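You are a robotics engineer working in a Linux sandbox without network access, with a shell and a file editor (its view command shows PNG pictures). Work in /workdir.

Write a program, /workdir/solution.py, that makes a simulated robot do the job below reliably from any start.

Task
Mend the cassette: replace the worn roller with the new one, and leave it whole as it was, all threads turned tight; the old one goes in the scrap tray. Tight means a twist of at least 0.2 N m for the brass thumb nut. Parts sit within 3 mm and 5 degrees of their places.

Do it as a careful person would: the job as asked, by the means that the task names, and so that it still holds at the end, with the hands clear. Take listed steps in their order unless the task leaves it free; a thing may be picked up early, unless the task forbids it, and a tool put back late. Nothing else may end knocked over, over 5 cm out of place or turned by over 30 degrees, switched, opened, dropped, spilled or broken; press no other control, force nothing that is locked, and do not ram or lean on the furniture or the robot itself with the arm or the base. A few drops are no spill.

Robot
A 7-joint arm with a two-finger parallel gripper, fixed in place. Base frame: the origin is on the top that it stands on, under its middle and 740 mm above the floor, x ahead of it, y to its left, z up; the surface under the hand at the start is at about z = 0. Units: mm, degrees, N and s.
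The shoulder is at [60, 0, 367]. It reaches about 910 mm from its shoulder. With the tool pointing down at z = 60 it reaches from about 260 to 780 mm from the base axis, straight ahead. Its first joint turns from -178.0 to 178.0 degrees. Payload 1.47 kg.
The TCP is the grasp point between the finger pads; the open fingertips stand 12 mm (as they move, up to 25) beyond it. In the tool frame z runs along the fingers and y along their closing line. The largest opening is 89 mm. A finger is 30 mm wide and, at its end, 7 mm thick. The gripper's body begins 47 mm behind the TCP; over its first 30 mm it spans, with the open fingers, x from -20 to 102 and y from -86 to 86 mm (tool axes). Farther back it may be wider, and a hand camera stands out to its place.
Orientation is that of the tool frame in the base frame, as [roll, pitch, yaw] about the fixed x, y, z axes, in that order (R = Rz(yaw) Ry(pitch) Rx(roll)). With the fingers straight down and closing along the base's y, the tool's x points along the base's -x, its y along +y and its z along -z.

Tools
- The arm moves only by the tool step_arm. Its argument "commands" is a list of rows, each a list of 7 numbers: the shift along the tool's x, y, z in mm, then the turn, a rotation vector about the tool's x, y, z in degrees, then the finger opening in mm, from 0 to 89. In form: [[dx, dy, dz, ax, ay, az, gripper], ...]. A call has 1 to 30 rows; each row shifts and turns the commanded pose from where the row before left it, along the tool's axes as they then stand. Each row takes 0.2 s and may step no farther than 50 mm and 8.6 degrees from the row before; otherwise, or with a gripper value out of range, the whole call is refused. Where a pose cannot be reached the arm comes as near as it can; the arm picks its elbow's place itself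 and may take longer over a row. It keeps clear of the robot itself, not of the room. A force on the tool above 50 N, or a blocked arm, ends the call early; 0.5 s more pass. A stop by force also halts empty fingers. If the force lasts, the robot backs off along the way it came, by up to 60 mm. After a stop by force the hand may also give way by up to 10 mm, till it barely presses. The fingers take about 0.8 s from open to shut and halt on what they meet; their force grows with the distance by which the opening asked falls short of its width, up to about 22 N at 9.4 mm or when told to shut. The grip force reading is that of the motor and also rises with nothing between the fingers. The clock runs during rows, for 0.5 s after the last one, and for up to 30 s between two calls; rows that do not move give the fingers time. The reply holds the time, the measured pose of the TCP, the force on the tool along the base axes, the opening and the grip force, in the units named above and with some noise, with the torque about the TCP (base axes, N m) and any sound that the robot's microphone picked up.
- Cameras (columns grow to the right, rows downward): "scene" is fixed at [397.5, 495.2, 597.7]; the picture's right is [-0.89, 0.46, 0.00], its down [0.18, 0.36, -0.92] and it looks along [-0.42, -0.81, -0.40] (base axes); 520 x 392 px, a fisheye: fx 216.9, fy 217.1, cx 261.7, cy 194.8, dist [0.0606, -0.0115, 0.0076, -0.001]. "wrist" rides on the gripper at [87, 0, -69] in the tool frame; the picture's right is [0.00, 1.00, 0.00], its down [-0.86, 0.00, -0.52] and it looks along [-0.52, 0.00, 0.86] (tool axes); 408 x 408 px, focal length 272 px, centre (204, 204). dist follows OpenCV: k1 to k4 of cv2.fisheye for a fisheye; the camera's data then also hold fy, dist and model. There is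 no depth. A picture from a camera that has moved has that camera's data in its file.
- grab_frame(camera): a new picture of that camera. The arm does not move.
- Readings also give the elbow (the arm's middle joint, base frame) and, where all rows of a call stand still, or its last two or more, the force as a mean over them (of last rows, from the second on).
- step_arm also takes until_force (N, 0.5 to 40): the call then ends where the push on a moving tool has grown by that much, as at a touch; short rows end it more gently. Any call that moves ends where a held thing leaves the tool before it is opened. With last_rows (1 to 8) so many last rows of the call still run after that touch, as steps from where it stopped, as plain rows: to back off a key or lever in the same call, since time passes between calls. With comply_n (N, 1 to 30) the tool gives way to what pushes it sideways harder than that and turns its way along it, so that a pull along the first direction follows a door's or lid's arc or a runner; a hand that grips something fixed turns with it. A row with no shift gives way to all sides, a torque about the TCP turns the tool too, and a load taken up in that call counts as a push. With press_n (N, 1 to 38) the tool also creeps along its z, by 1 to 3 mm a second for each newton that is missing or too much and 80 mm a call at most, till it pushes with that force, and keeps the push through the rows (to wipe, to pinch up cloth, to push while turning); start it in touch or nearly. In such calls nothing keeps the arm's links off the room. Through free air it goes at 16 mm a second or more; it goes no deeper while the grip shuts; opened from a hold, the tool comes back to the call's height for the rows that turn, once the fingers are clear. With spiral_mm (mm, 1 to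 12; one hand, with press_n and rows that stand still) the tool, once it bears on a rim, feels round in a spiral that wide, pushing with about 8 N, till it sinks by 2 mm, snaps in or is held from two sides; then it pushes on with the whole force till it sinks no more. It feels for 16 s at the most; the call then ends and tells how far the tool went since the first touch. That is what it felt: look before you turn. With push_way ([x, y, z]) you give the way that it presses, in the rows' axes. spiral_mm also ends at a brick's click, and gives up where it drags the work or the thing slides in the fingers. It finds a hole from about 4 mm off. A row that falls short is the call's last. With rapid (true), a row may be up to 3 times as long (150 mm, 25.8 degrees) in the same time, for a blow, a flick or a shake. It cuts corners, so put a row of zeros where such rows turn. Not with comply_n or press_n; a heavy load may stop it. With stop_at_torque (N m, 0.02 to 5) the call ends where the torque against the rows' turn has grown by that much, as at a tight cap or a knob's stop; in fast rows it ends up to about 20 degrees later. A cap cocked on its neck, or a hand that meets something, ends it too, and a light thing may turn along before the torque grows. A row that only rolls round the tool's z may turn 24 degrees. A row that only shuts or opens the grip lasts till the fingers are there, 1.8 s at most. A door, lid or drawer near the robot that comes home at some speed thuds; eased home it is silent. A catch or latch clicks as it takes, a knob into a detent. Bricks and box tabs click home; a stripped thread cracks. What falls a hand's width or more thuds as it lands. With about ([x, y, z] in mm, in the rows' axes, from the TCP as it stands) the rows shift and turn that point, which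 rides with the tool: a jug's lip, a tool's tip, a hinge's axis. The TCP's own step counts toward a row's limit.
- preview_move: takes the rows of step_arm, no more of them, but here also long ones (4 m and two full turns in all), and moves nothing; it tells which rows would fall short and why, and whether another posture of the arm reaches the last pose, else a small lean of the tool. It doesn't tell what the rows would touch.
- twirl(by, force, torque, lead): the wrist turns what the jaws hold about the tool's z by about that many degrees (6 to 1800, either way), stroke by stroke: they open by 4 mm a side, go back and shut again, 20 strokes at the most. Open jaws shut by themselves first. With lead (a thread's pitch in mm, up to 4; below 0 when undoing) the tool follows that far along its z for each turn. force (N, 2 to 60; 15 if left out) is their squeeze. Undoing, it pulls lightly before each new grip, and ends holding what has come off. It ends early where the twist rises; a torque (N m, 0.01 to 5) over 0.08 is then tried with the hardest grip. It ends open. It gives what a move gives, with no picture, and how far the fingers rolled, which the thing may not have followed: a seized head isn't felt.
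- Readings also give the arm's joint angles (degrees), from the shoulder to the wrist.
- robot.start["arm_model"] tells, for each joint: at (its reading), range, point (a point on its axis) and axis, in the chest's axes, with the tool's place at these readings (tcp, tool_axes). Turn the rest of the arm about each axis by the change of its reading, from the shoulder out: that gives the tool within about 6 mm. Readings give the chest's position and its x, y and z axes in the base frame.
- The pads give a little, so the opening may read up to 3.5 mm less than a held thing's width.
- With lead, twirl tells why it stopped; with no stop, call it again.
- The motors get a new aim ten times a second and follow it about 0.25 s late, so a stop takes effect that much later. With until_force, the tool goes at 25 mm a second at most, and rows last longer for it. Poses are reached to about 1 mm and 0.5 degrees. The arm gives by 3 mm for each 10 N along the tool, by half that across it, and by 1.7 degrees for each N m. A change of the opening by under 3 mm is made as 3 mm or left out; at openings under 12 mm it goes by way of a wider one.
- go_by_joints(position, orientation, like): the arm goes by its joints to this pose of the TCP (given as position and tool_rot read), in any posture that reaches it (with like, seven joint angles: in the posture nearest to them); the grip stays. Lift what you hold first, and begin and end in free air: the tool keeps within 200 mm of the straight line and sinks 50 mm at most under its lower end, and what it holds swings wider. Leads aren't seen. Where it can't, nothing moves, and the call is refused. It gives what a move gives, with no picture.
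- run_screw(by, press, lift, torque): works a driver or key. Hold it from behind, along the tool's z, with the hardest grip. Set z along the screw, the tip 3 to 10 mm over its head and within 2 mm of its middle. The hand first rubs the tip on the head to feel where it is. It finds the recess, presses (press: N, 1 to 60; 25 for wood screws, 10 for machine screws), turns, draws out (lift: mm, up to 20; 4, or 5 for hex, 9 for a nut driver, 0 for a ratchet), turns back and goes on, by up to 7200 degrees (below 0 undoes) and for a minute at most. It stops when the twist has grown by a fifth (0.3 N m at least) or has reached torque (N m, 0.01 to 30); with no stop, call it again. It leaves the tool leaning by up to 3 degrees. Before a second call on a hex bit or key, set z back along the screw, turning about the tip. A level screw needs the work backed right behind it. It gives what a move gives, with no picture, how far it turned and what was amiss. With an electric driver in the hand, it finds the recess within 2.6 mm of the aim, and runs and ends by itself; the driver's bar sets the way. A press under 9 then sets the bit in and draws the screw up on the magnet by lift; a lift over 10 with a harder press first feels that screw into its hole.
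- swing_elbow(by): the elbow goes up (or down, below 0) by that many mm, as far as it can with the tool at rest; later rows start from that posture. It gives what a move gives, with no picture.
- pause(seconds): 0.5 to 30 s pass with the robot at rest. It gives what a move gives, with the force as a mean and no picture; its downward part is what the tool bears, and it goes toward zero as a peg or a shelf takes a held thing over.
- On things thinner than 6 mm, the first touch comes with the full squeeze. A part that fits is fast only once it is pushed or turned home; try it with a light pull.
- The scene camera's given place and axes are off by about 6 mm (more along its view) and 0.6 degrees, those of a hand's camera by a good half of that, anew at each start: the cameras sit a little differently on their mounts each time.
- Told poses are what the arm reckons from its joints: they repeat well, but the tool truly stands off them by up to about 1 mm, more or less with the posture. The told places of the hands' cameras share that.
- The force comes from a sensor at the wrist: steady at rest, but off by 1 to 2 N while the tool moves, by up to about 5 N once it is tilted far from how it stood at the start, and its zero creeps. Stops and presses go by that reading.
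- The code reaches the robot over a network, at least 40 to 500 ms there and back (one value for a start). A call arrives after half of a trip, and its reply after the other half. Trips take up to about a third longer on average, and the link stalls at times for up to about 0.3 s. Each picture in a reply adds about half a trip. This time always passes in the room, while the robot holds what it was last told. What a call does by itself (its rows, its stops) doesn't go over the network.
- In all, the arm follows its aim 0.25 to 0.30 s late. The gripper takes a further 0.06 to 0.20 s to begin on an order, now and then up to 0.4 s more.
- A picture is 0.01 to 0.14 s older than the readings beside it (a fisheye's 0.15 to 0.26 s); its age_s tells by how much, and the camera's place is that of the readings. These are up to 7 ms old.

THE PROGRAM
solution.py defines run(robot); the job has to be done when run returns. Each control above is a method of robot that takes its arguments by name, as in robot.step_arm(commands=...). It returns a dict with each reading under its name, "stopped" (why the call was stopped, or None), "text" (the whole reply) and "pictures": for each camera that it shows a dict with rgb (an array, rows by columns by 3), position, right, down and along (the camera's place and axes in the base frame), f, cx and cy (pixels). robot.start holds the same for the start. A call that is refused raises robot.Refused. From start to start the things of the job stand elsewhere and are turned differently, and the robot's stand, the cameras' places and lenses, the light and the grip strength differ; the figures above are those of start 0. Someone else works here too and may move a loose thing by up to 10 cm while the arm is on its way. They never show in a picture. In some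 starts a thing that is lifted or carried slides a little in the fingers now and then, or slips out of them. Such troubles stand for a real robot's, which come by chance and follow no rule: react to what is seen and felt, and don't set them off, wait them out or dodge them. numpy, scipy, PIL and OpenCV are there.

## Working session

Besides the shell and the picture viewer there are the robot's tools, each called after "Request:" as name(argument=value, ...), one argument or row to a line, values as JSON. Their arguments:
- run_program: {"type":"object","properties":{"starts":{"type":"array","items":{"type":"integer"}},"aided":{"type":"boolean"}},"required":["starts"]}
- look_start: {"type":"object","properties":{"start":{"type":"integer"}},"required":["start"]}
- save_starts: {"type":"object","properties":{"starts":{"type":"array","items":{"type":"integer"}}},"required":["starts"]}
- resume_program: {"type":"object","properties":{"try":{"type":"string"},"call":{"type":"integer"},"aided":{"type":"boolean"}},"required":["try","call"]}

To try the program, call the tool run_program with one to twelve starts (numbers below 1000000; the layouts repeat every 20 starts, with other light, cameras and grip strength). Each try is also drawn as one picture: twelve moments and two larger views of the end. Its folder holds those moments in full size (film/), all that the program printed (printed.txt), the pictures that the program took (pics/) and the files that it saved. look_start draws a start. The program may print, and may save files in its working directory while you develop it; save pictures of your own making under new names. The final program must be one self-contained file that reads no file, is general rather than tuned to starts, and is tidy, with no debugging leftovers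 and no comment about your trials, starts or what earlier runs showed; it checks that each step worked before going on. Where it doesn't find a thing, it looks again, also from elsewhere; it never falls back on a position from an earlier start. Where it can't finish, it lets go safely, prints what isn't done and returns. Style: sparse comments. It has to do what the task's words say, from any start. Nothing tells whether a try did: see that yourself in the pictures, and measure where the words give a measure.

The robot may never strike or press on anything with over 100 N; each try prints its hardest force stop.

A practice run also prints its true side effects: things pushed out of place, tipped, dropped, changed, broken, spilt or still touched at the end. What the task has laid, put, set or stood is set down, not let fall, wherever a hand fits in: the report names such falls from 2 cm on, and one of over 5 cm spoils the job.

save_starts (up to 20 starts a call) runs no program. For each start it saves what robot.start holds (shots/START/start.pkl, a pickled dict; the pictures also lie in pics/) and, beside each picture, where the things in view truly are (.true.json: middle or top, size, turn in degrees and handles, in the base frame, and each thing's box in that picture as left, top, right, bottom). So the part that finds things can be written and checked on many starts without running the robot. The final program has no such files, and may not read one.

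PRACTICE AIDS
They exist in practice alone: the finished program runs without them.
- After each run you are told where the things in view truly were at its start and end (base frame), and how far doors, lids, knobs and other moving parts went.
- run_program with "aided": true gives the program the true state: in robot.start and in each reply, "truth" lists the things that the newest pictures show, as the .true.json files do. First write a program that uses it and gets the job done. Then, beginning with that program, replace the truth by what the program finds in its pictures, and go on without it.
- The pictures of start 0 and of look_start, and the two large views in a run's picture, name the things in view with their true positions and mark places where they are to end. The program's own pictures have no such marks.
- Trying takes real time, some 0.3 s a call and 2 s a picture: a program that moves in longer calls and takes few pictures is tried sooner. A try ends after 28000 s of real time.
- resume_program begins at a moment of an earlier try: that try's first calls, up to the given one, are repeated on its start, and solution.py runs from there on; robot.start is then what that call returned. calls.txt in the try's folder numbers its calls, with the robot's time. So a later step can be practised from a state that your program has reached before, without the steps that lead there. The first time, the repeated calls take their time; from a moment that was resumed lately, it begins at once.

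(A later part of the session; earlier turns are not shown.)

```bash
cd /workdir && ls && cat build.sh && wc -l src/*.py && cat src/a_vision.py
```

```text
__pycache__
build.sh
devlib.py
ev.sh
lg.sh
mont.py
old
pics
runs
shots
solution.py
src
start0
t_cal.py
t_cal2.py
t_elbow.py
t_ground.py
t_h5.py
t_h6.py
t_h7.py
t_h8.py
t_held.py
t_held2.py
t_held3.py
t_map.py
t_p2.py
t_p3.py
t_parts.py
t_up.py
tl.py
tmp
#!/bin/bash
cd /workdir
cat src/a_vision.py src/b_parts.py src/c_arm.py src/d_job.py > src/clean.py
if [ "$1" = final ]; then cp src/clean.py solution.py; else cat src/clean.py src/z_dev.py > solution.py; fi
python3 -c "import ast,sys; ast.parse(open('solution.py').read())" && wc -l solution.py
   332 src/a_vision.py
   205 src/b_parts.py
   167 src/c_arm.py
  1447 src/clean.py
   743 src/d_job.py
    46 src/x_exp1.py
    47 src/x_exp2.py
    23 src/x_exp3.py
   122 src/z_dev.py
  3132 total
"""Replaces the worn roller of the cassette, seeing with the wrist camera. Units: mm, degrees, N."""
from contextlib import suppress
from copy import copy
from dataclasses import dataclass, replace

import cv2
import numpy as np
from scipy import ndimage
from scipy.optimize import least_squares
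from scipy.spatial.transform import Rotation

# The cassette's frame has x along the bars and its origin on the table, between the studs.
BAR_Y, PIN_X = 32.0, 100.0
PLATE_TOP, WALL_TOP, BAR_TOP, NUT_TOP = 8.0, 50.0, 58.0, 70.0
AXLE_Z, SLOTS, ROLLER_RADIUS = 44.0, (-140.0, -60.0, 60.0, 140.0), 27.0
CASSETTE_HALF = (200.0, 55.0)

# The robot stands on a raised plate that overhangs the table.
SHOULDER, STAND_HALF = np.array([60.0, 0.0, 367.0]), (142.0, 222.0)


class Failed(Exception):
    """The job cannot go on."""


class Dropped(Exception):
    """The part has left the fingers."""


def pose(position=(0, 0, 0), turn=(0, 0, 0)):
    """A 4 x 4 pose from a position and a rotation vector."""
    result = np.eye(4)
    result[:3, :3] = Rotation.from_rotvec(np.radians(turn)).as_matrix()
    result[:3, 3] = position
    return result


def flat(x, y, z, yaw=0.0):
    return pose((x, y, z), (0, 0, yaw))


def inverse(frame):
    return np.linalg.inv(frame)


def apply(frame, points):
    return np.asarray(points, float) @ frame[:3, :3].T + frame[:3, 3]


def apart(first, second):
    """The level distance between two poses."""
    return np.hypot(*(first - second)[:2, 3])


def yaw_of(frame):
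    return np.degrees(np.arctan2(frame[1, 0], frame[0, 0]))


def turn_of(frame):
    return np.degrees(Rotation.from_matrix(frame[:3, :3]).as_rotvec())


def wrap(angle, period=360.0):
    return (angle + period / 2) % period - period / 2


def ring(radius, centre, axis=2, count=24):
    angles = np.arange(count) * 2 * np.pi / count
    points = np.column_stack([radius * np.cos(angles), radius * np.sin(angles), np.zeros(count)])
    return np.roll(points, axis + 1, axis=1) + centre


def grid(xs, ys, zs):
    return np.stack(np.meshgrid(xs, ys, zs, indexing='ij'), -1).reshape(-1, 3).astype(float)


def sample(image, pixels):
    pixels = np.clip(pixels, -10, 10000).astype(np.float32)
    return cv2.remap(image, pixels[..., 0], pixels[..., 1], cv2.INTER_LINEAR)


class Camera:
    """What is learned about the wrist camera: its colour balance, mount and the fingers' place."""

    def __init__(self, pictures):
        stack = np.array([picture['rgb'] for picture in pictures], np.float32)
        brightest = cv2.GaussianBlur(stack.max(axis=(0, 3)), (0, 0), 1.5)
        dark = brightest < 0.55 * np.median(brightest)
        dark[:len(dark) * 11 // 20] = False
        grey = stack[:, cv2.erode(dark.astype(np.uint8), np.ones((7, 7))) > 0].mean(axis=(0, 1))
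        self.gain = grey.mean() / grey
        self.fingers = cv2.dilate(dark.astype(np.uint8), np.ones((13, 13))) > 0
        self.mount = np.eye(4)


class View:
    """One picture with its camera pose, colour classes and the shades that edges are sought in."""

    def __init__(self, picture, camera, hidden=None):
        self.camera = camera
        axes = np.column_stack([picture[key] for key in ('right', 'down', 'along')])
        self.told = pose(picture['position'], np.degrees(Rotation.from_matrix(axes).as_rotvec()))
        self.f = picture['f']
        self.centre = np.array([picture['cx'], picture['cy']]) - 0.5
        rgb = picture['rgb'].astype(np.float32) * camera.gain
        rgb *= 130 / np.percentile(rgb[:240, :, 1], 70)
        r, g, b = cv2.split(cv2.GaussianBlur(rgb, (0, 0), 0.7))
        self.shade = {'warm': r - b, 'red': r - g, 'grey': r - (g + b) / 2, 'light': r}
        green, blue = np.log((g + 4) / (r + 4)), np.log((b + 4) / (g + 4))
        classes = {
            'seen': np.ones(r.shape, bool),
            'mat': (green > 0.17) & (np.abs(blue) < 0.2),
            'yellow': (blue < -0.35) & (green > -0.55) & (green < 0.05),
            'red': (green < -0.6) & (blue > -0.3),
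            'black': (np.abs(green) < 0.15) & (np.abs(blue) < 0.2) & (g < 75),
        }
        classes['brass'] = classes['yellow'] | ((blue < -0.05) & (green < 0.1) & (g > 170))
        classes['thing'] = ~classes['mat']
        classes['plain'] = classes['thing'] & ~classes['red']
        clear = ~(camera.fingers if hidden is None else hidden)
        self.mask = {name: (mask & clear).astype(np.float32) for name, mask in classes.items()}

    @property
    def pose(self):
        return self.told @ self.camera.mount

    def project(self, points, mount=None):
        local = apply(inverse(self.pose if mount is None else self.told @ mount), points)
        return self.centre + self.f * local[..., :2] / np.maximum(local[..., 2:], 1.0)

    def silhouette(self, points):
        image = np.zeros(self.mask['seen'].shape, np.uint8)
        corners = np.clip(self.project(points), -9000, 9000).round().astype(np.int32)
        return cv2.fillConvexPoly(image, cv2.convexHull(corners), 1)

    def without(self, bodies):
        """A copy that is blind where these point sets are."""
        covered = sum((self.silhouette(points) for points in bodies), np.zeros_like(self.mask['seen']))
        clear = cv2.dilate(covered, np.ones((5, 5))) == 0
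        view = copy(self)
        view.mask = {name: mask * clear for name, mask in self.mask.items()}
        return view


class Plan:
    """A square of a level plane, on which the pictures are laid out as seen from above."""

    def __init__(self, frame, half, cell):
        self.frame, self.cell = frame, cell
        self.axis = np.arange(-half, half + cell / 2, cell)
        self.x, self.y = np.meshgrid(self.axis, self.axis)
        self.points = apply(frame, np.dstack([self.x, self.y, 0 * self.x]))

    def share(self, views, name):
        """The share of the views that show the class at each cell, and how many views see it."""
        hits, seen = np.zeros((2,) + self.x.shape, np.float32)
        for view in views:
            pixels = view.project(self.points)
            offset = self.points - view.pose[:3, 3]
            steep = np.hypot(offset[..., 0], offset[..., 1]) < -2.0 * offset[..., 2]
            hits += sample(view.mask[name], pixels) * steep
            seen += sample(view.mask['seen'], pixels) * steep
        return hits / np.maximum(seen, 0.5), seen

    def peaks(self, image, shape, half, yaws=(0,), count=1, spacing=40.0):
        """The best (score, pose) of a template; shape(x, y) gives its inside and its surround."""
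        axis = np.arange(-(half // self.cell), half // self.cell + 1) * self.cell
        x, y = np.meshgrid(axis, axis)
        best, best_yaw = np.full(image.shape, -9.0), np.zeros(image.shape)
        for yaw in yaws:
            c, s = np.cos(np.radians(yaw)), np.sin(np.radians(yaw))
            inside, around = shape(c * x + s * y, c * y - s * x)
            kernel = (inside / inside.sum() - around / around.sum()).astype(np.float32)
            score = cv2.filter2D(image, -1, kernel, borderType=cv2.BORDER_CONSTANT)
            best_yaw[score > best] = yaw
            best = np.maximum(best, score)
        found = []
        for _ in range(count):
            at = np.unravel_index(best.argmax(), best.shape)
            found.append((best[at], self.frame @ flat(self.x[at], self.y[at], 0, best_yaw[at])))
            best[np.hypot(self.x - self.x[at], self.y - self.y[at]) < spacing] = -9.0
        return found


def box_shape(half_x, half_y, gap, width):
    def shape(x, y):
        outside = np.maximum(np.abs(x) - half_x, np.abs(y) - half_y)
        return outside <= 0, (outside > gap) & (outside <= gap + width)
    return shape


def disc_shape(radius, gap, width):
    def shape(x, y):
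        outside = np.hypot(x, y) - radius
        return outside <= 0, (outside > gap) & (outside <= gap + width)
    return shape


def bars_shape(x, y):
    inside, around = box_shape(165, 9, 7, 14)(x, np.abs(y) - BAR_Y)
    return inside, around


def find_edges(view, frame, outline, reach):
    """Seeks the edge across a convex outline: model points, normals, found pixels, contrasts."""
    points, shade, sign = outline
    points = points[apply(inverse(view.pose) @ frame, points)[:, 2] > 25]
    if len(points) < 3:
        return None
    corners = view.project(apply(frame, points))
    hull = cv2.convexHull(corners.astype(np.float32), returnPoints=False)[:, 0]
    after = np.roll(hull, -1)
    sides = corners[after] - corners[hull]
    lengths = np.linalg.norm(sides, axis=1) + 1e-9
    ends = np.cumsum(lengths)
    stations = np.linspace(0, ends[-1], int(np.clip(ends[-1] / 2.5, 16, 800)), endpoint=False)
    side = np.searchsorted(ends, stations, side='right')
    part = (1 - (ends[side] - stations) / lengths[side])[:, None]
    model = points[hull[side]] * (1 - part) + points[after[side]] * part
    normals = sides[side][:, ::-1] * (1, -1) / lengths[side, None]
    pixels = view.project(apply(frame, model))
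    steps = np.arange(-reach - 1.5, reach + 1.6, 0.5)
    lines = pixels[:, None] + normals[:, None] * steps[:, None]
    clear = sample(view.mask['seen'], lines).min(axis=1) > 0.99
    if not clear.any():
        return None
    profiles = sign * sample(view.shade[shade], lines[clear])
    drop = profiles[:, :-4] - profiles[:, 4:]
    steps = steps[2:-2]
    at = (drop * np.exp(-0.3 * (steps / reach) ** 2))[:, 1:-1].argmax(axis=1) + 1
    before, peak, beyond = (drop[np.arange(len(at)), at + k] for k in (-1, 0, 1))
    shift = steps[at] + 0.25 * np.clip((beyond - before) / np.maximum(2 * peak - before - beyond, 1e-3), -1, 1)
    return model[clear], normals[clear], pixels[clear] + normals[clear] * shift[:, None], peak


def fit_outlines(views, outlines, start, leeway, reaches=(6, 4, 2.5, 2)):
    """Fits a pose to the edges in the views. leeway is the doubt in its own three shifts and
    turns. Gives the pose and, for each outline, the share of its edge that was met."""
    leeway, change = np.asarray(leeway, float), np.zeros(6)

    def moved(by):
        return start @ pose(by[:3] * leeway[:3], by[3:] * leeway[3:])

    def misses(by):
        frame = moved(by)
        return np.concatenate([((view.project(apply(frame, model)) - found) * normals).sum(axis=1)
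                               for _, view, (model, normals, found, _) in edges])

    for reach in reaches:
        edges = [(k, view, find_edges(view, moved(change), outline, reach))
                 for view in views for k, outline in enumerate(outlines)]
        edges = [edge for edge in edges if edge[2] is not None]
        if not edges:
            return start, np.zeros(len(outlines))
        contrast = np.concatenate([edge[2][3] for edge in edges])
        trust = np.clip(contrast / 20, 0, 1) ** 2
        miss = misses(change)
        slopes = np.column_stack([(misses(change + 1e-3 * step) - miss) / 1e-3 for step in np.eye(6)])
        step = np.zeros(6)
        for scale in np.geomspace(reach, reach / 4, 5):
            weights = trust / (1 + ((miss + slopes @ step) / scale) ** 2) ** 2
            step = -np.linalg.solve(slopes.T @ (slopes * weights[:, None]) + np.eye(6),
                                    slopes.T @ (miss * weights) + change)
        change = change + step
    met = (np.abs(misses(change)) < 1.2) & (contrast > 7)
    owner = np.concatenate([np.full(len(edge[2][3]), edge[0]) for edge in edges])
    return moved(change), np.array([met[owner == k].sum() / max((owner == k).sum(), 12)
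                                    for k in range(len(outlines))])


def find_hole(view, frame, reach):
    """The middle of a round hole in a yellow face, within reach of the frame, or None."""
    plan = Plan(frame, reach + 9, 0.5)
    pixels = view.project(plan.points)
    warm = sample(view.shade['warm'], pixels) * (sample(view.mask['seen'], pixels) > 0.99)
    soft = cv2.GaussianBlur(warm, (0, 0), 2)
    around = np.min([np.roll(soft, np.round(12 * step[:2]).astype(int), (0, 1)) for step in ring(1, 0, count=12)], axis=0)
    depth = (around - soft) / (np.maximum(around, 0) + 15)
    depth[np.hypot(plan.x, plan.y) > reach] = 0
    at = np.unravel_index(depth.argmax(), depth.shape)
    if depth[at] < 0.25:
        return None
    middle = np.array([plan.x[at], plan.y[at]])
    basis = np.dstack([np.ones_like(warm), plan.x, plan.y])
    for _ in range(4):
        distance = np.hypot(plan.x - middle[0], plan.y - middle[1])
        rim = (distance > 5) & (distance < 6.5)
        face = basis @ np.linalg.lstsq(basis[rim], warm[rim], rcond=None)[0]
        weight = np.clip(0.8 - warm / np.maximum(face, 5), 0, 0.5) * (distance < 5.5)
        if weight.sum() < 10:
            return None
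        middle = np.array([(weight * plan.x).sum(), (weight * plan.y).sum()]) / weight.sum()
    return apply(frame, (*middle, 0))


def find_cassette(views):
    """A rough pose from the two yellow bars, with its score."""
    plan = Plan(flat(0, 0, BAR_TOP - 2), 950, 5.0)
    score, frame = plan.peaks(plan.share(views, 'yellow')[0], bars_shape, 195, np.arange(0, 180, 4))[0]
    plan = Plan(frame, 220, 2.0)
    score, frame = plan.peaks(plan.share(views, 'yellow')[0], bars_shape, 195, np.arange(-3, 3.1, 0.5))[0]
    return score, flat(*frame[:2, 3], 0, yaw_of(frame))


MARKS = np.array([(x, y, BAR_TOP if x else NUT_TOP) for y in (-BAR_Y, BAR_Y) for x in (-PIN_X, 0, PIN_X)])


def calibrate(views, camera, cassette):
    """Fits the camera's mount and the cassette's pose to the pins and studs seen in the views."""
    guess = np.zeros(10)
    leeway = np.array([4, 4, 4, 0.4, 0.4, 0.4, 30, 30, 0.1, 10])

    def unpack(values):
        return pose(values[:3], values[3:6]), cassette @ flat(*values[6:])

    def misses(values):
        mount, frame = unpack(values)
        return np.concatenate([(view.project(apply(frame, mark), mount) - pixel) / 0.3
                               for view, mark, pixel in sightings] + [values / leeway])

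    for reach in (14, 4):
        sightings = []
        for view in views:
            for mark in MARKS:
                hole = find_hole(view, unpack(guess)[1] @ pose(mark), reach)
                if hole is not None:
                    sightings.append((view, mark, view.project(hole)))
        if len(sightings) < 2 * len(views):
            return None
        guess = least_squares(misses, guess, loss='soft_l1').x
        camera.mount = unpack(guess)[0]
    return unpack(guess)[1] if np.median(np.abs(misses(guess)[:-10])) < 2 else None
```

```bash
cd /workdir && cat src/b_parts.py
```

```text
@dataclass(frozen=True, eq=False)
class Kind:
    """A sort of part. Its frame lies at its middle, with z up and y along the fingers' closing line."""
    body: np.ndarray      # points that span its shape
    outlines: list        # edges that show when it lies flat: (points, shade, sign)
    colour: str           # the colour class it is sought by
    shows: tuple          # a colour class and the least share of it in its outline
    shape: object         # its template from above
    half: tuple
    rest: float           # height of its middle when it lies flat
    face: float           # height of the template over its middle
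    yaws: tuple = (0,)
    axis: int = 0         # the axis that tells how it lies
    hold: float = 0.0     # height of the TCP over its middle in a grip
    width: float = 0.0
    engage: float = 0.0   # depth to which it enters its seat
    play: tuple = ()      # shift along and across the fingers and pitch that still let it be seated
    marks: tuple = ()     # further edges that show in the hand


DISC = np.vstack([ring(13.9, (0, 0, z), count=48) for z in (-5.6, 5.6)])
NUT = Kind(DISC, [(DISC[48:], 'warm', 1), (ring(3.2, (0, 0, 6)), 'light', -1)], 'brass', ('brass', 0.5),
           disc_shape(12, 9, 8), (14, 14), rest=6, face=6, axis=2, hold=21.3, width=27.2, engage=6, play=(9, 6, 6))
UPTURNED = [(ring(13.9, (0, 0, 2), count=48), 'warm', 1), NUT.outlines[1], (ring(8.1, (0, 0, 6), count=36), 'light', 1)]
PLANK = grid(np.linspace(-165, 165, 23), (-9, 9), (-4, 4))
BAR = Kind(PLANK, [(PLANK, 'warm', 1), (ring(3.6, (0, 0, 4)), 'light', -1)], 'yellow', ('yellow', 0.6),
           box_shape(165, 9, 8, 10), (165, 9), rest=4, face=4, yaws=tuple(range(0, 180, 3)), hold=23, width=18,
           engage=20, play=(12, 6, 12))
TREAD = np.vstack([ring(radius, (x, 0, 0), 0, 48) for x, radius in ((-18, 25), (-16, 27), (16, 27), (18, 25))])
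ROLLER = Kind(TREAD, [(TREAD, 'grey', 1)], 'black', ('black', 0.45), disc_shape(19, 26, 12), (34, 27),
              rest=ROLLER_RADIUS, face=0, hold=15, width=53.6, engage=10, play=(9, 9, 12),
              marks=((ring(16.2, (18.3, 0, 0), 0, 48), 'light', 1),))
WORN = replace(ROLLER, colour='plain', shows=('red', 0.04))
BOX = np.vstack([ring(8, corner) for corner in grid((-57, 57), (-57, 57), (-20, 20))])
TRAY = Kind(BOX, [(BOX, 'red', 1)], 'red', ('red', 0.4), box_shape(60, 60, 20, 15), (65, 65),
            rest=20, face=20, yaws=tuple(range(0, 90, 6)))
TRAY_FLOOR = 4.0


@dataclass(eq=False)
class Part:
    name: str
    kind: Kind
    frame: np.ndarray = None
    seat: np.ndarray = None

    @property
    def body(self):
        return apply(self.frame, self.kind.body)


def coloured_like(kind, views, frame):
    name, least = kind.shows
    inside = [view.silhouette(apply(frame, 0.9 * kind.body)) for view in views]
    hits, seen = (sum((view.mask[key] * area).sum() for view, area in zip(views, inside)) for key in (name, 'seen'))
    return hits > least * seen


def locate(kind, views, near, radius, allowed):
    """The pose of the part of this kind that lies flat on the table nearest to a pose on it, or None."""
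    span = kind.half[0] + 45
    plan = Plan(flat(*near[:2, 3], near[2, 3] + kind.rest + kind.face), radius + span, 2.5 if radius < 200 else 4.0)
    share = plan.share(views, kind.colour)[0]
    found = []
    for score, guess in plan.peaks(share, kind.shape, span, kind.yaws, count=8, spacing=min(kind.half) + 15):
        if score < 0.35 or apart(guess, near) > radius or not allowed(guess):
            continue
        if kind is BAR:
            guess = centre_bar(views, guess)
        leeway = (8, 8, 0.05, 0, 0, 0 if kind is NUT else 12)
        fits = [fit_outlines(views, kind.outlines, guess @ flat(0, 0, -kind.face, turn), leeway, (8, 6, 4, 2.5, 2))
                for turn in (range(0, 180, 30) if kind.body is TREAD else (0,))]
        frame, met = max(fits, key=lambda fit: fit[1].sum())
        if met.min() > 0.35 and met.mean() > (0.62 if len(views) == 1 else 0.53) and allowed(frame) and coloured_like(kind, views, frame):
            found.append(frame)
    return min(found, key=lambda frame: apart(frame, near), default=None)


def centre_bar(views, guess):
    """Shifts the pose of a bar's top along it to where its three holes and its ends match best."""
    xs = np.arange(-330.0, 331.0)
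    yellow, seen = np.zeros((2, len(xs)))
    for view in views:
        pixels = view.project(apply(guess, grid(xs, np.arange(-5, 5.1), (0,))).reshape(len(xs), -1, 3))
        visible = sample(view.mask['seen'], pixels).min(axis=1) > 0.99
        warm = sample(view.shade['warm'], pixels).clip(0, None).mean(axis=1)
        yellow += visible * warm / np.maximum(cv2.medianBlur(warm.clip(0, 255).astype(np.uint8), 21)[:, 0], 40)
        seen += visible
    yellow /= np.maximum(seen, 1)

    def mismatch(shift):
        model = 1.0 * (np.abs(xs - shift) < 165)
        for x in (-PIN_X, 0, PIN_X):
            model[np.abs(xs - shift - x) < 3] = 0.6
        return ((yellow - model) ** 2)[seen > 0].sum()

    return guess @ flat(min(np.arange(-150.0, 151.0), key=mismatch), 0, 0)


def lumps(views, colour, near, radius):
    """The clusters of space over the table that show the colour in most views, as point sets."""
    plans = [Plan(flat(*near[:2, 3], near[2, 3] + z), radius, 4.0) for z in range(2, 100, 4)]
    shares, counts = np.swapaxes([plan.share(views, colour) for plan in plans], 0, 1)
    labels, count = ndimage.label((shares > 0.6) & (shares * counts > 1.6))
    points = np.array([plan.points for plan in plans])
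    sizes = np.bincount(labels.ravel())[1:]
    return [points[labels == k + 1] for k in np.argsort(-sizes)[:12] if sizes[k] >= 15]


def ways_to_lie(kind, lump):
    """Poses from which a part is fitted to a lump."""
    middle = lump.mean(axis=0)
    if kind is BAR:
        along = np.linalg.svd(lump - middle, full_matrices=False)[2][0]
        frame = flat(*middle, np.degrees(np.arctan2(along[1], along[0]))) @ pose(
            turn=(0, -np.degrees(np.arcsin(along[2])), 0))
        low, high = np.percentile((lump - middle) @ along, (0.5, 99.5))
        shifts = [(low + high) / 2] if high - low > 305 else [low + 165, high - 165] if high - low > 120 else []
        return [frame @ pose((shift, 0, z), (roll, 0, 0))
                for shift in shifts for z in (0, -12) for roll in (0, 45, 90, 135)]
    slants = [(0, 0)] + [(40, yaw) for yaw in range(0, 360, 45)] + [(90, yaw) for yaw in range(0, 180, 30)]
    upright = pose(turn=(0, 0 if kind is NUT else -90, 0))
    return [flat(*middle, yaw) @ pose(turn=(0, slant, 0)) @ upright for slant, yaw in slants]


def locate_anyhow(kind, views, near, radius, known, allowed):
    """The pose of a part that may lie in any way, from views all round it, or None."""
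    outlines = [(kind.body, *kind.outlines[0][1:])]
    leeway = (8, 8, 8) + {NUT: (20, 20, 0), BAR: (20, 4, 3)}.get(kind, (0, 20, 20))
    best, best_met = None, 0.5
    for lump in lumps([view.without(known) for view in views], kind.colour, near, radius):
        if not allowed(pose(lump.mean(axis=0))):
            continue
        for start in ways_to_lie(kind, lump):
            frame, (met,) = fit_outlines(views, outlines, start, leeway, (10, 7, 4, 2.5, 2))
            lowest = apply(frame, kind.body)[:, 2].min() - near[2, 3]
            if met > best_met and -5 < lowest < 80 and allowed(frame) and coloured_like(kind, views, frame):
                best, best_met = frame, met
    if best is None:
        return None
    level = flat(*best[:2, 3], near[2, 3] + kind.rest, yaw_of(best))
    level, (met,) = fit_outlines(views, outlines, level, (3, 3, 0.05, 0, 0, 0 if kind is NUT else 5))
    return level if met > best_met - 0.07 else best


def worn_slot(views, cassette):
    """The place along the cassette of the roller that is not plain black, or None."""
    shares = []
    for x in SLOTS:
        plan = Plan(cassette @ flat(x, 0, AXLE_Z + ROLLER_RADIUS - 1), 14, 2.0)
        shares.append(plan.share(views, 'red')[0].mean() + 0.3 * (1 - plan.share(views, 'black')[0].mean()))
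    first, second = np.sort(shares)[::-1][:2]
    return SLOTS[int(np.argmax(shares))] if first > second + 0.08 else None


def cassette_height(points, slots):
    """The height of the cassette without bars and nuts, under points given in its frame."""
    x, y = points[..., 0], np.abs(points[..., 1])
    heights = [PLATE_TOP * ((np.abs(x) < 192) & (y < 57)),
               WALL_TOP * ((np.abs(x) < 172) & (np.abs(y - BAR_Y) < 10.5)),
               BAR_TOP * (np.hypot(np.abs(x) - PIN_X, y - BAR_Y) < 4),
               NUT_TOP * (np.hypot(x, y - BAR_Y) < 5)]
    for slot in slots:
        squared = (ROLLER_RADIUS + 1) ** 2 - (x - slot) ** 2
        heights.append((AXLE_Z + np.sqrt(np.abs(squared))) * ((squared > 0) & (y < 20)))
    return np.max(heights, axis=0)


class Ground:
    """A map round the cassette: where the mat is bare, and how far off the big things stand."""

    def __init__(self, views, cassette):
        self.plan = plan = Plan(cassette, 650, 5.0)
        stand = (np.abs(plan.points[..., :2]) < STAND_HALF).all(axis=2)
        mat = (plan.share(views, 'mat')[0] > 0.1) & ~stand
        self.from_cassette = np.maximum(np.abs(plan.x) - CASSETTE_HALF[0], np.abs(plan.y) - CASSETTE_HALF[1])
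        self.bare = mat & (self.from_cassette > 25)
        other = ~mat & (self.from_cassette > 10) & (plan.share(views, 'red')[0] < 0.3)
        big = cv2.morphologyEx(other.astype(np.uint8), cv2.MORPH_OPEN,
                               cv2.getStructuringElement(cv2.MORPH_ELLIPSE, (19, 19))) | stand
        self.room = (cv2.distanceTransform(1 - big, cv2.DIST_L2, 5)
                     - cv2.distanceTransform(big, cv2.DIST_L2, 5)) * plan.cell

    def at(self, layer, points):
        cells = (apply(inverse(self.plan.frame), points)[:, :2] - self.plan.axis[0]) / self.plan.cell
        return sample(layer.astype(np.float32), np.clip(cells, 0, len(layer) - 1)[None])[0]

    def place_for(self, kind, near, others, margins=(28, 18)):
        """The pose of a part lying parallel to the cassette on bare mat, clear of the other parts."""
        plan, bare = self.plan, self.bare.astype(np.uint8)
        for other in others:
            cells = (apply(inverse(plan.frame), other.body)[:, :2] - plan.axis[0]) / plan.cell
            cv2.fillConvexPoly(bare, cv2.convexHull(cells.round().astype(np.int32)), 0)
        reach = np.linalg.norm(plan.points[..., :2] - SHOULDER[:2], axis=2)
        cost = np.linalg.norm(plan.points[..., :2] - near[:2, 3], axis=2) + 4 * (
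            np.maximum(150 - self.room, 0) + np.maximum(reach - 650, 0) + np.maximum(340 - reach, 0))
        for margin in margins:
            size = [2 * int((half + margin) / plan.cell) + 1 for half in kind.half[::-1]]
            fits = (cv2.erode(bare, np.ones(size), borderValue=0) > 0) & (reach > 240) & (reach < 700)
            if fits.any():
                at = np.unravel_index(np.where(fits, cost, np.inf).argmin(), cost.shape)
                return plan.frame @ flat(plan.x[at], plan.y[at], kind.rest)
        raise Failed('there is no bare place to put a part down')
```

```bash
cd /workdir && cat src/c_arm.py
```

```text
FLIP = pose(turn=(180, 0, 0))
OPEN, SHUT_TIP, HIGH_Z = 89.0, 24.3, 420.0


def raised(frame, by):
    return pose((0, 0, by)) @ frame


def at_height(frame, z):
    return raised(frame, z - frame[2, 3])


def azimuth(frame):
    return np.degrees(np.arctan2(frame[1, 3] - SHOULDER[1], frame[0, 3] - SHOULDER[0]))


def wrist_of(tool):
    """Where the wrist is, seen from the shoulder."""
    return apply(tool, (0, 0, -247)) - SHOULDER


def within_reach(tool, pivot=None):
    """Leans the tool about the pivot, as far as is needed to keep the elbow a little bent."""
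    pivot = tool if pivot is None else pivot
    bearing = flat(*pivot[:3, 3], azimuth(pivot))
    for lean in range(36):
        leaning = bearing @ pose(turn=(0, -lean, 0))
        result = leaning @ inverse(bearing) @ tool
        if np.linalg.norm(wrist_of(result) - 76 * leaning[:3, 0]) < 638:
            break
    return result


class Arm:
    """Moves the tool by absolute poses; aim is the commanded pose that the rows build on."""

    def __init__(self, robot):
        self.robot, self.reading = robot, robot.start
        self.aim, self.doubt, self.turn_trust = self.pose, 0.05, 0.2
        self.opening, self.load, self.load_width = OPEN, None, 0.0

    @property
    def pose(self):
        frame = pose(self.reading['position'])
        frame[:3, :3] = Rotation.from_euler('xyz', self.reading['tool_rot'], degrees=True).as_matrix()
        return frame

    @property
    def wrist_angle(self):
        return self.reading['joint angles'][6]

    @property
    def force(self):
        return np.array(self.reading.get('mean force', self.reading['wrist_force']), float)

    def shift_rows(self, down=0.0, count=1):
        return [[0, 0, down / count, 0, 0, 0, self.opening]] * count

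    def roll_rows(self, angle, step=24.0):
        count = int(np.ceil(abs(angle) / step))
        return [[0, 0, 0, 0, 0, angle / count, self.opening] for _ in range(count)]

    def grip_rows(self, opening):
        self.opening = opening
        return self.shift_rows()

    def run(self, rows, free=False, **options):
        """Runs the rows and tells whether they were stopped. Moves in free air correct the aim."""
        start = self.aim[:3, 3].copy()
        self.reading = self.robot.step_arm(commands=[[float(value) for value in row] for row in rows], **options)
        for row in rows:
            self.aim = self.aim @ pose(row[:3], row[3:6])
        way, told = self.aim[:3, 3] - start, self.pose
        error = inverse(self.aim) @ told
        stopped = bool(self.reading['stopped'])
        if stopped and 'until_force' in options and way @ way > 0.1 and np.linalg.norm(turn_of(error)) < 1:
            self.aim[:3, 3] = start + way * ((told[:3, 3] - start) @ way) / (way @ way)
            self.doubt += 0.1
        elif stopped or np.linalg.norm(error[:3, 3]) > 5:
            self.aim, self.doubt, self.turn_trust, stopped = told, 0.2, 0.5, True
        elif free:
            self.doubt += 0.005 + (0.002 * np.linalg.norm(way)) ** 2
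            trust = self.doubt / (self.doubt + 0.14)
            self.aim = self.aim @ pose(trust * error[:3, 3], self.turn_trust * turn_of(error))
            self.doubt *= 1 - trust
            self.turn_trust = max(0.12, self.turn_trust / (1 + self.turn_trust))
        if self.load is not None and self.reading['width'] < self.load_width - 6:
            self.reading = self.robot.step_arm(commands=self.shift_rows(0, 3))
            if self.reading['width'] < 4:
                raise Dropped()
            self.load_width = self.reading['width']
        return stopped

    def grip(self, opening):
        if opening != self.opening:
            self.run(self.grip_rows(opening))

    def roll_to(self, wrist_angle):
        if abs(wrist_angle - self.wrist_angle) > 1:
            self.run(self.roll_rows(wrist_angle - self.wrist_angle), free=True)

    def raise_elbow(self, slack=110.0):
        """Long rolls of the wrist let the elbow sag sideways."""
        wrist, elbow = wrist_of(self.aim), self.reading['elbow'] - SHOULDER
        aside = np.cross(wrist, (0, 0, 1))
        if abs(elbow @ aside) > slack * np.linalg.norm(aside) and abs(self.reading['joint angles'][2]) < 90:
            self.reading = self.robot.swing_elbow(by=400)

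    def untwist(self):
        """They also wind the upper arm against the first joint. Needs free air round the hand."""
        self.raise_elbow(70)
        _, shoulder, twist, elbow, forearm, wrist, _ = self.reading['joint angles']
        if abs(twist) > 22 or abs(forearm) > 90:
            if abs(twist) > 50 or abs(forearm) > 50 or wrist < 0:
                self.go(within_reach(flat(*self.aim[:2, 3], HIGH_Z, yaw_of(self.aim)) @ FLIP))
            like = [azimuth(self.aim), shoulder, 0, elbow, 0, abs(wrist), wrap(azimuth(self.aim) - yaw_of(self.aim))]
            with suppress(self.robot.Refused):
                self.reading = self.robot.go_by_joints(position=self.reading['position'],
                                                       orientation=self.reading['tool_rot'], like=np.array(like).tolist())
                self.aim, self.doubt, self.turn_trust = self.pose, 0.2, 0.5

    def wrist_angle_at(self, goal):
        swing = wrap(azimuth(goal) - azimuth(self.aim))
        return wrap(self.wrist_angle + swing - yaw_of(goal) + yaw_of(self.aim))

    def path(self, goal, step):
        """Poses along the straight way, bent round the base, turning as the wrist allows."""
        start, end = self.aim[:3, 3], goal[:3, 3]
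        turn = self.wrist_angle + wrap(azimuth(goal) - azimuth(self.aim)) - self.wrist_angle_at(goal)
        axis = np.cross(self.aim[:3, 2], goal[:3, 2]) + 1e-12
        lean = axis / np.linalg.norm(axis) * np.degrees(np.arctan2(np.linalg.norm(axis), self.aim[:3, 2] @ goal[:3, 2]))
        roll = wrap(yaw_of(inverse(pose(turn=lean) @ self.aim) @ goal) + turn) - turn
        points = np.linspace(start, end, 100) - SHOULDER
        radii = np.linalg.norm(points[:, :2], axis=1)
        points[:, :2] *= np.maximum(1.0, min(300, radii[0], radii[-1]) / radii)[:, None]
        lengths = np.append(0, np.cumsum(np.linalg.norm(np.diff(points, axis=0), axis=1) + 1e-9))
        count = int(np.ceil(max(lengths[-1] / step, np.hypot(roll, np.linalg.norm(lean)) / 7.5)))
        frames = []
        for part in np.arange(1, count + 1) / count:
            frame = pose(turn=part * lean) @ self.aim @ flat(0, 0, 0, part * roll)
            frame[:3, 3] = SHOULDER + [np.interp(part * lengths[-1], lengths, axis) for axis in points.T]
            frames.append(frame)
        return frames

    def line(self, goal, step, **options):
        """Goes to the goal in steps of this length; True if it was stopped."""
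        while True:
            chain = [self.aim] + self.path(goal, step)
            changes = [inverse(before) @ after for before, after in zip(chain, chain[1:31])]
            if self.run([[*change[:3, 3], *turn_of(change), self.opening] for change in changes], True, **options):
                return True
            if len(chain) <= 31:
                return False

    def go(self, goal):
        for _ in range(2):
            if not self.line(goal, 25.0 if self.load else 42.0):
                return
            self.raise_elbow()
        if np.linalg.norm(self.pose[:3, 3] - goal[:3, 3]) > 10:
            raise Failed('the arm could not get where it had to')

    def feel(self, goal, step=1.5, force=3.5):
        """Creeps towards the goal; True if it touched something on the way."""
        return self.line(goal, step, until_force=force)
```

```bash
cd /workdir && sed -n 1,330p src/d_job.py
```

```text
SEARCH_Z, NEAR_Z, LOOK_Z, EMPTY_Z = 300.0, 200.0, 160.0, 122.0
OVER_CASSETTE, OVER_WALL, OVER_RIM, LANE_Y = 82.0, 60.0, 49.0, 95.0
HAND = np.array([(110, -25, -70), (110, 25, -70), (60, -50, -70), (60, 50, -70),
                 (0, -88, -60), (0, 88, -60), (-30, 0, -60), (0, 0, -250)])
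NUDGES = [(0, 0), (-1.3, 0), (1.3, 0), (0, 1.3), (0, -1.3), (-1.5, 1.5), (1.5, -1.5), (-1.5, -1.5), (1.5, 1.5)]
PAD_CORNER, TAKING_LEAN, LEAVING_LEAN = (-15, 0, 25), 58.0, -26.0
STROKE, THREAD, THREAD_PITCH, TIGHT = 288.0, 6.0, 1.0, 0.2


def held_pose(x, z, pitch=0.0, roll=0.0):
    """A part's pose in the tool frame."""
    return pose((x, 0, z), (0, pitch, 0)) @ pose(turn=(180 + roll, 0, 0))


def leaning(place, lean):
    """The tool pose with the pads' far corner at the place and the camera's side raised by the lean."""
    return place @ pose(turn=(0, -lean, 0)) @ FLIP @ inverse(pose(PAD_CORNER))


def finger_points(opening):
    """Points on the underside of the fingers and their links, in the tool frame."""
    pad, link = opening / 2, 40 + 0.3 * opening
    ys = np.arange(pad, link + 22, 4)
    zs = np.interp(ys, (pad + 8, pad + 15, pad + 16, min(pad + 24, link - 1), link, link + 22),
                   (SHUT_TIP, 10, -20, -28, -35, -45))
    return np.array([(x, side * y, z) for x in range(-15, 16, 6) for side in (-1, 1) for y, z in zip(ys, zs)])


def between_pads(kind, frame):
    """The shifts and the pitch that the pads leave to a part given in the tool frame."""
    along = frame[:3, kind.axis]
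    pitch = np.degrees(np.arctan2(-along[2], along[0])) - (90 if kind is NUT else 0)
    return frame[0, 3], frame[2, 3], wrap(pitch + 20, 180) - 20


def fit_held(kind, view, tool, x, z, pitch):
    """A held part's shifts, pitch and roll, or None. One view hardly tells distance, so the part is
    first taken not to have moved, then to have slid along the fingers, and only then to be anywhere."""
    faces = [(180.0, UPTURNED)] * (kind is NUT) + [(0.0, kind.outlines + list(kind.marks))]
    guesses = [([(0, 0, 0)], (3, 1, 0, 0, 3 * (kind is BAR), 1), 3),
               (grid(0, (-4, 4, 8), 0), (0, 1, 4, 0, 3, 1), 3),
               (grid((0, -5, 5), (-5, 0, 5, 10), (0, -10, 10)), (4, 1, 4, 0, 8, 1), 20)]
    best, best_met = None, 0.0
    for level, (changes, leeway, limit) in enumerate(guesses):
        for roll, outlines in faces:
            starts = [tool @ held_pose(*np.add((x, z, pitch), change)) for change in changes]
            frame, met = max((fit_outlines([view], outlines, start, leeway, (9, 6, 4, 2.5, 2)) for start in starts),
                             key=lambda fit: fit[1].sum())
            held = between_pads(kind, inverse(tool) @ frame)
            clear = met[1] > 0.8 if kind.body is TREAD else met.min() > 0.4 and met[:2].sum() > 1.4
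            if clear and -1.3 * limit < held[0] - x < 0.7 * limit and met.mean() - 0.04 * level > best_met:
                turned = abs(held[2] - pitch) > (2.2 if kind is BAR else 8)
                best, best_met = (*held[:2], held[2] if turned else pitch, roll), met.mean() - 0.04 * level
                if met[1] > 0.9:
                    return best
    return best


class Job:
    def __init__(self, robot):
        self.robot, self.arm = robot, Arm(robot)
        self.camera = self.cassette = self.ground = self.held = self.slot = self.free_side = None
        self.nuts, self.bars, self.parts, self.walked, self.places, self.twists = [], [], [], [], {}, {}
        self.worn, self.new, self.tray = Part('worn roller', WORN), Part('new roller', ROLLER), Part('tray', TRAY)

    @property
    def table(self):
        return self.cassette[2, 3]

    def local(self, frame):
        return apply(inverse(self.cassette), frame[:3, 3])

    def on_cassette(self, frame, margin=0.0):
        return (np.abs(self.local(frame)[:2]) < np.add(CASSETTE_HALF, margin)).all()

    def others(self, part):
        return [other for other in self.parts if other is not part and other.frame is not None]

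    def room_at(self, frame):
        return self.ground.at(self.ground.room, frame[None, :3, 3])[0]

    # Looking

    def picture(self):
        return self.robot.grab_frame(camera='wrist')['pictures']['wrist']

    def look_from(self, tool):
        self.arm.grip(OPEN)
        self.travel(tool)
        return View(self.picture(), self.camera)

    def pictures_around(self):
        pictures = []
        for angle in np.array([135, 45, -45, -135]) * (1 if self.arm.wrist_angle > 0 else -1):
            self.arm.roll_to(angle)
            pictures.append(self.picture())
        return pictures

    def look_around(self, place, z):
        self.arm.grip(OPEN)
        post = flat(*SHOULDER[:2], z, azimuth(place)) @ pose((np.clip(apart(place, pose(SHOULDER)), 270, 720), 0, 0))
        self.travel(within_reach(post @ flat(0, 0, 0, -np.clip(self.arm.wrist_angle, -100, 100)) @ FLIP))
        return [View(picture, self.camera) for picture in self.pictures_around()]

    def look_along(self, cassette, z):
        return [self.look_from(self.best_tool(cassette @ flat(x, 0, z), (90, -90))) for x in (-70, 70)]

    def survey(self):
        """Finds the cassette and calibrates the camera on it; gives the wide and the close views."""
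        arm = self.arm
        arm.grip(OPEN)
        arm.go(within_reach(at_height(arm.aim, HIGH_Z)))
        pictures = self.pictures_around()
        self.camera = Camera(pictures)
        wide = [View(picture, self.camera) for picture in pictures]
        score, cassette = find_cassette(wide)
        bearings = sorted(range(-100, 101, 50), key=lambda bearing: abs(bearing - azimuth(arm.aim)))
        while score < 0.6:
            if not bearings:
                raise Failed('the cassette was not found')
            wide += self.look_around(flat(*SHOULDER, bearings.pop(0)) @ pose((420, 0, 0)), HIGH_Z)
            score, cassette = find_cassette(wide)
        wide += self.look_around(cassette, HIGH_Z)
        cassette = find_cassette(wide)[1]
        close = []
        for z in (170, 200, 230):
            close += self.look_around(cassette, z) + self.look_along(cassette, z)
            self.cassette = calibrate(close, self.camera, cassette)
            if self.cassette is not None:
                self.cassette = calibrate(close, self.camera, at_height(self.cassette, self.touch_nut()))
            if self.cassette is not None:
                return wide, close
        raise Failed('the pins and studs of the cassette were not seen')

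    def touch_nut(self):
        """The table's height, from a touch on a nut with shut fingers."""
        top = self.best_tool(self.cassette @ flat(0, BAR_Y, NUT_TOP + SHUT_TIP), (0, 180))
        self.arm.grip(0)
        self.travel(raised(top, 40))
        if not (self.arm.feel(raised(top, 6), 3) or self.arm.feel(raised(top, -20), 1)):
            raise Failed('no nut was felt where it was seen')
        height = self.arm.pose[2, 3] - SHUT_TIP - NUT_TOP
        self.arm.go(raised(top, 40))
        return height

    def may_be(self, part, frame):
        """Whether the place is in reach, not inside a big thing and not that of a like part."""
        alike = [other for other in self.others(part) if other.kind.body is part.kind.body]
        return (apart(frame, pose(SHOULDER)) < 860 and self.room_at(frame) > -25
                and all(np.linalg.norm((frame - other.frame)[:3, 3]) > 12 for other in alike))

    def spot(self, part, views, near, radius=400):
        """The part's pose if it lies flat on the table."""
        return locate(part.kind, views, at_height(near, self.table), radius,
                      lambda frame: not self.on_cassette(frame) and self.may_be(part, frame))

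    def sight(self, part, views, near):
        """The part's pose however it lies."""
        if part.kind is TRAY:
            return self.spot(part, views, near, 300)
        known = [other.body for other in self.others(part)]
        return locate_anyhow(part.kind, views, at_height(near, self.table), 150 + part.kind.half[0], known,
                             lambda frame: self.may_be(part, frame))

    def search(self, part, tried=()):
        """Looks for a part from higher up, first where it last was and then all round."""
        last = self.cassette if part.frame is None else part.frame
        posts = [self.cassette @ flat(x, y, 0) for x in (0, 220, -220, 440, -440) for y in (0, -180, 180, -360, 360)]
        posts = [post for post in posts if 230 < apart(post, pose(SHOULDER)) < 740 and self.room_at(post) > 0]
        for post in [last] + sorted(posts, key=lambda post: apart(post, last)):
            views = self.look_around(post, self.table + SEARCH_Z)
            for seek in (self.spot, self.sight):
                frame = seek(part, views, post)
                if frame is not None and all(apart(frame, other) > 30 for other in tried):
                    return frame
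        raise Failed('the %s was not found' % part.name)

    def lies_flat(self, part):
        top = part.body[:, 2].max() - self.table
        return abs(top - 2 * part.kind.rest) < 2.5 and not self.on_cassette(part.frame)

    def find(self, part):
        """Updates the part's pose from close by and gives the last view, or None if it is not there."""
        for _ in range(5):
            expected, frame = part.frame, None
            if self.lies_flat(part):
                z = self.table + (220 if part.kind is TRAY else LOOK_Z)
                views = [self.look_from(within_reach(at_height(self.plan_grip(part, expected)[0], z)))]
                frame = self.spot(part, views, expected, 150)
            if frame is None:
                views = self.look_around(expected, self.table + (NEAR_Z if self.room_at(expected) > 70 else SEARCH_Z))
                frame = self.sight(part, views, expected)
            if frame is None:
                return None
            part.frame = frame
            if apart(frame, expected) < (20 if len(views) == 1 else 60):
                return views[-1]
        return None

    # Moving

    def crowding(self, tool):
        """How near the hand comes to the big things and, where it is low, to the cassette."""
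        if self.ground is None:
            return 0.0
        points = apply(tool, HAND)
        low = points[:, 2] < self.table + 105
        return (np.maximum(40 - self.ground.at(self.ground.room, points), 0).sum()
                + np.maximum(-self.ground.at(self.ground.from_cassette, points), 0)[low].sum() * 0.2)

    def inconvenience(self, tool):
        wrist = abs(self.arm.wrist_angle_at(tool))
        turning = abs(wrap(yaw_of(tool) - yaw_of(self.arm.aim)))
        stretch = abs(np.hypot(*wrist_of(tool)[:2]) - 400)
        outward = max(flat(0, 0, 0, azimuth(tool))[:3, 0] @ tool[:3, 2], 0)
        return (0.03 * (wrist + turning) + 2 * max(wrist - 125, 0) + 0.2 * stretch + 120 * outward
                + self.crowding(tool))

    def best_tool(self, frame, turns, held=FLIP):
        """Of the tool poses that put a held part at the frame, turned so, the most convenient."""
        tools = [frame @ flat(0, 0, 0, turn) @ inverse(held) for turn in turns]
        return within_reach(min(tools, key=self.inconvenience), frame)

    def hang(self, tool):
        """How far the load reaches below the TCP."""
        return tool[2, 3] - apply(tool @ held_pose(*self.held), self.arm.load.kind.body)[:, 2].min()

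    def clear_height(self, goal):
        """The least height for the way to the goal. Rollers pass low over the wall at their slot."""
        arm = self.arm
        if arm.load is None:
            return self.table + EMPTY_Z
        way = np.linspace(self.local(arm.aim), self.local(goal), 30)[:, :2]
        over = (np.abs(way) < np.add(CASSETTE_HALF, 30)).all(axis=1) & (np.abs(way[:, 0] - self.slot) > 12)
        low = arm.load.kind.body is TREAD and not over.any()
        return self.table + (OVER_WALL if low else OVER_CASSETTE) + self.hang(arm.aim)

    def above(self, goal):
        return within_reach(at_height(goal, self.clear_height(goal)))

    def travel(self, goal):
        """Rises, crosses and sinks to the goal; past big things it goes by the cassette's line."""
        arm = self.arm
        height = max(arm.aim[2, 3], goal[2, 3], 0 if self.cassette is None else self.clear_height(goal))
        if apart(goal, arm.aim) > 6 or abs(wrap(yaw_of(goal) - yaw_of(arm.aim))) > 5:
            if height > arm.aim[2, 3] + 3:
                arm.go(within_reach(at_height(arm.aim, height)))
            if arm.load is None:
                arm.untwist()
            if height < SEARCH_Z - 20 and self.is_tight(goal):
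                height = max(height, self.clear_height(self.cassette @ flat(-self.slot, 0, 0)))
                arm.go(within_reach(at_height(arm.aim, height)))
                for end in (arm.aim, goal):
                    if abs(self.local(end)[1]) > 60:
                        arm.go(within_reach(at_height(pose(-self.local(end)[1] * self.cassette[:3, 1]) @ end, height)))
            if height > goal[2, 3] + 3:
                arm.go(within_reach(at_height(goal, height)))
        arm.go(goal)

    def is_tight(self, goal):
        """Whether the straight way takes the hand nearer to big things than it is at either end."""
        if self.ground is None:
            return False
        room = [self.ground.at(self.ground.room, apply(tool, HAND)).min()
                for tool in [self.arm.aim] + self.arm.path(goal, 20)]
        return min(room) < min(room[0], room[-1], 20) - 10

    def rise(self):
        """Goes up, keeping the pads in their planes."""
        aim = self.arm.aim
        way = aim[2, :3] * (1, 0, 1)
        self.arm.go(aim @ pose(way * max(self.clear_height(aim) - aim[2, 3], 0) / (way @ way)))

    # Picking up

    def heights(self, part, points):
        """The height of what is known to stand at these points, the part itself apart."""
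        slots = [slot for slot in SLOTS if slot != self.slot]
        heights = self.table + cassette_height(apply(inverse(self.cassette), points), slots)
        for other in self.others(part):
            offsets = apply(inverse(flat(*other.frame[:3, 3], yaw_of(other.frame))), points)[:, :2]
            heights[(np.abs(offsets) < other.kind.half).all(axis=1)] = other.body[:, 2].max()
        return heights

    def blockage(self, part, tool, opening):
        """How far above this pose the fingers would be held up."""
        points = apply(tool, finger_points(opening))
        return max((self.heights(part, points) - points[:, 2]).max(), 0.0)

    def plan_grip(self, part, frame, view=None):
        """The best tool pose and opening to take the part from above when it lies so."""
        kind = part.kind
        along = frame[:3, kind.axis]
        headings = np.degrees(np.arctan2(along[1], along[0])) + np.array([0, 180])
        if abs(along[2]) > 0.96:
            headings = yaw_of(self.cassette) + np.arange(0, 360, 15)
        shifts = np.array([0, 1, -1, 2, -2]) * (30 if kind is BAR else 4)

        def cost(option):
            tool, opening, shift = option
            unknown = 0.0
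            if view is not None and self.lies_flat(part):
                feet = apply(tool, grid((-15, -5, 5, 15), (-1, 1), 0) * (1, opening / 2 + 4, 0))
                feet[:, 2] = self.table + 4
                unknown = sample(view.mask['thing'], view.project(feet)[None]).sum()
            camera_down = between_pads(kind, inverse(tool) @ frame)[2] > 20
            return (60 * min(self.blockage(part, tool, opening), 12) + 12 * unknown + 150 * camera_down
                    + 25 * (shift != 0) + 0.5 * abs(shift) - 5 * opening + self.inconvenience(tool))

        options = []
        for heading in headings:
            for shift in shifts:
                middle = (frame if kind is BAR else flat(*frame[:3, 3], heading)) @ pose((shift, 0, 0))
                tool = flat(*middle[:3, 3], heading) @ inverse(held_pose(0, kind.hold))
                options += [(tool, kind.width + slack, shift) for slack in (12, 5)]
        tool, opening, _ = min(options, key=cost)
        return within_reach(tool, frame), opening

    def drag(self, part):
        """Draws the part under the shut fingertips to where there is room to grip it."""
        arm, body = self.arm, part.body

        def cost(shift):
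            climb = (self.heights(part, body + shift) - np.maximum(self.heights(part, body), body[:, 2].min())).max()
            left = self.blockage(part, *self.plan_grip(part, pose(shift) @ part.frame))
            return max(climb, 0) + left - 0.01 * self.room_at(pose(shift) @ part.frame) + 0.02 * np.linalg.norm(shift)

        ways = ring(1, 0, count=8) @ self.cassette[:3, :3].T
```

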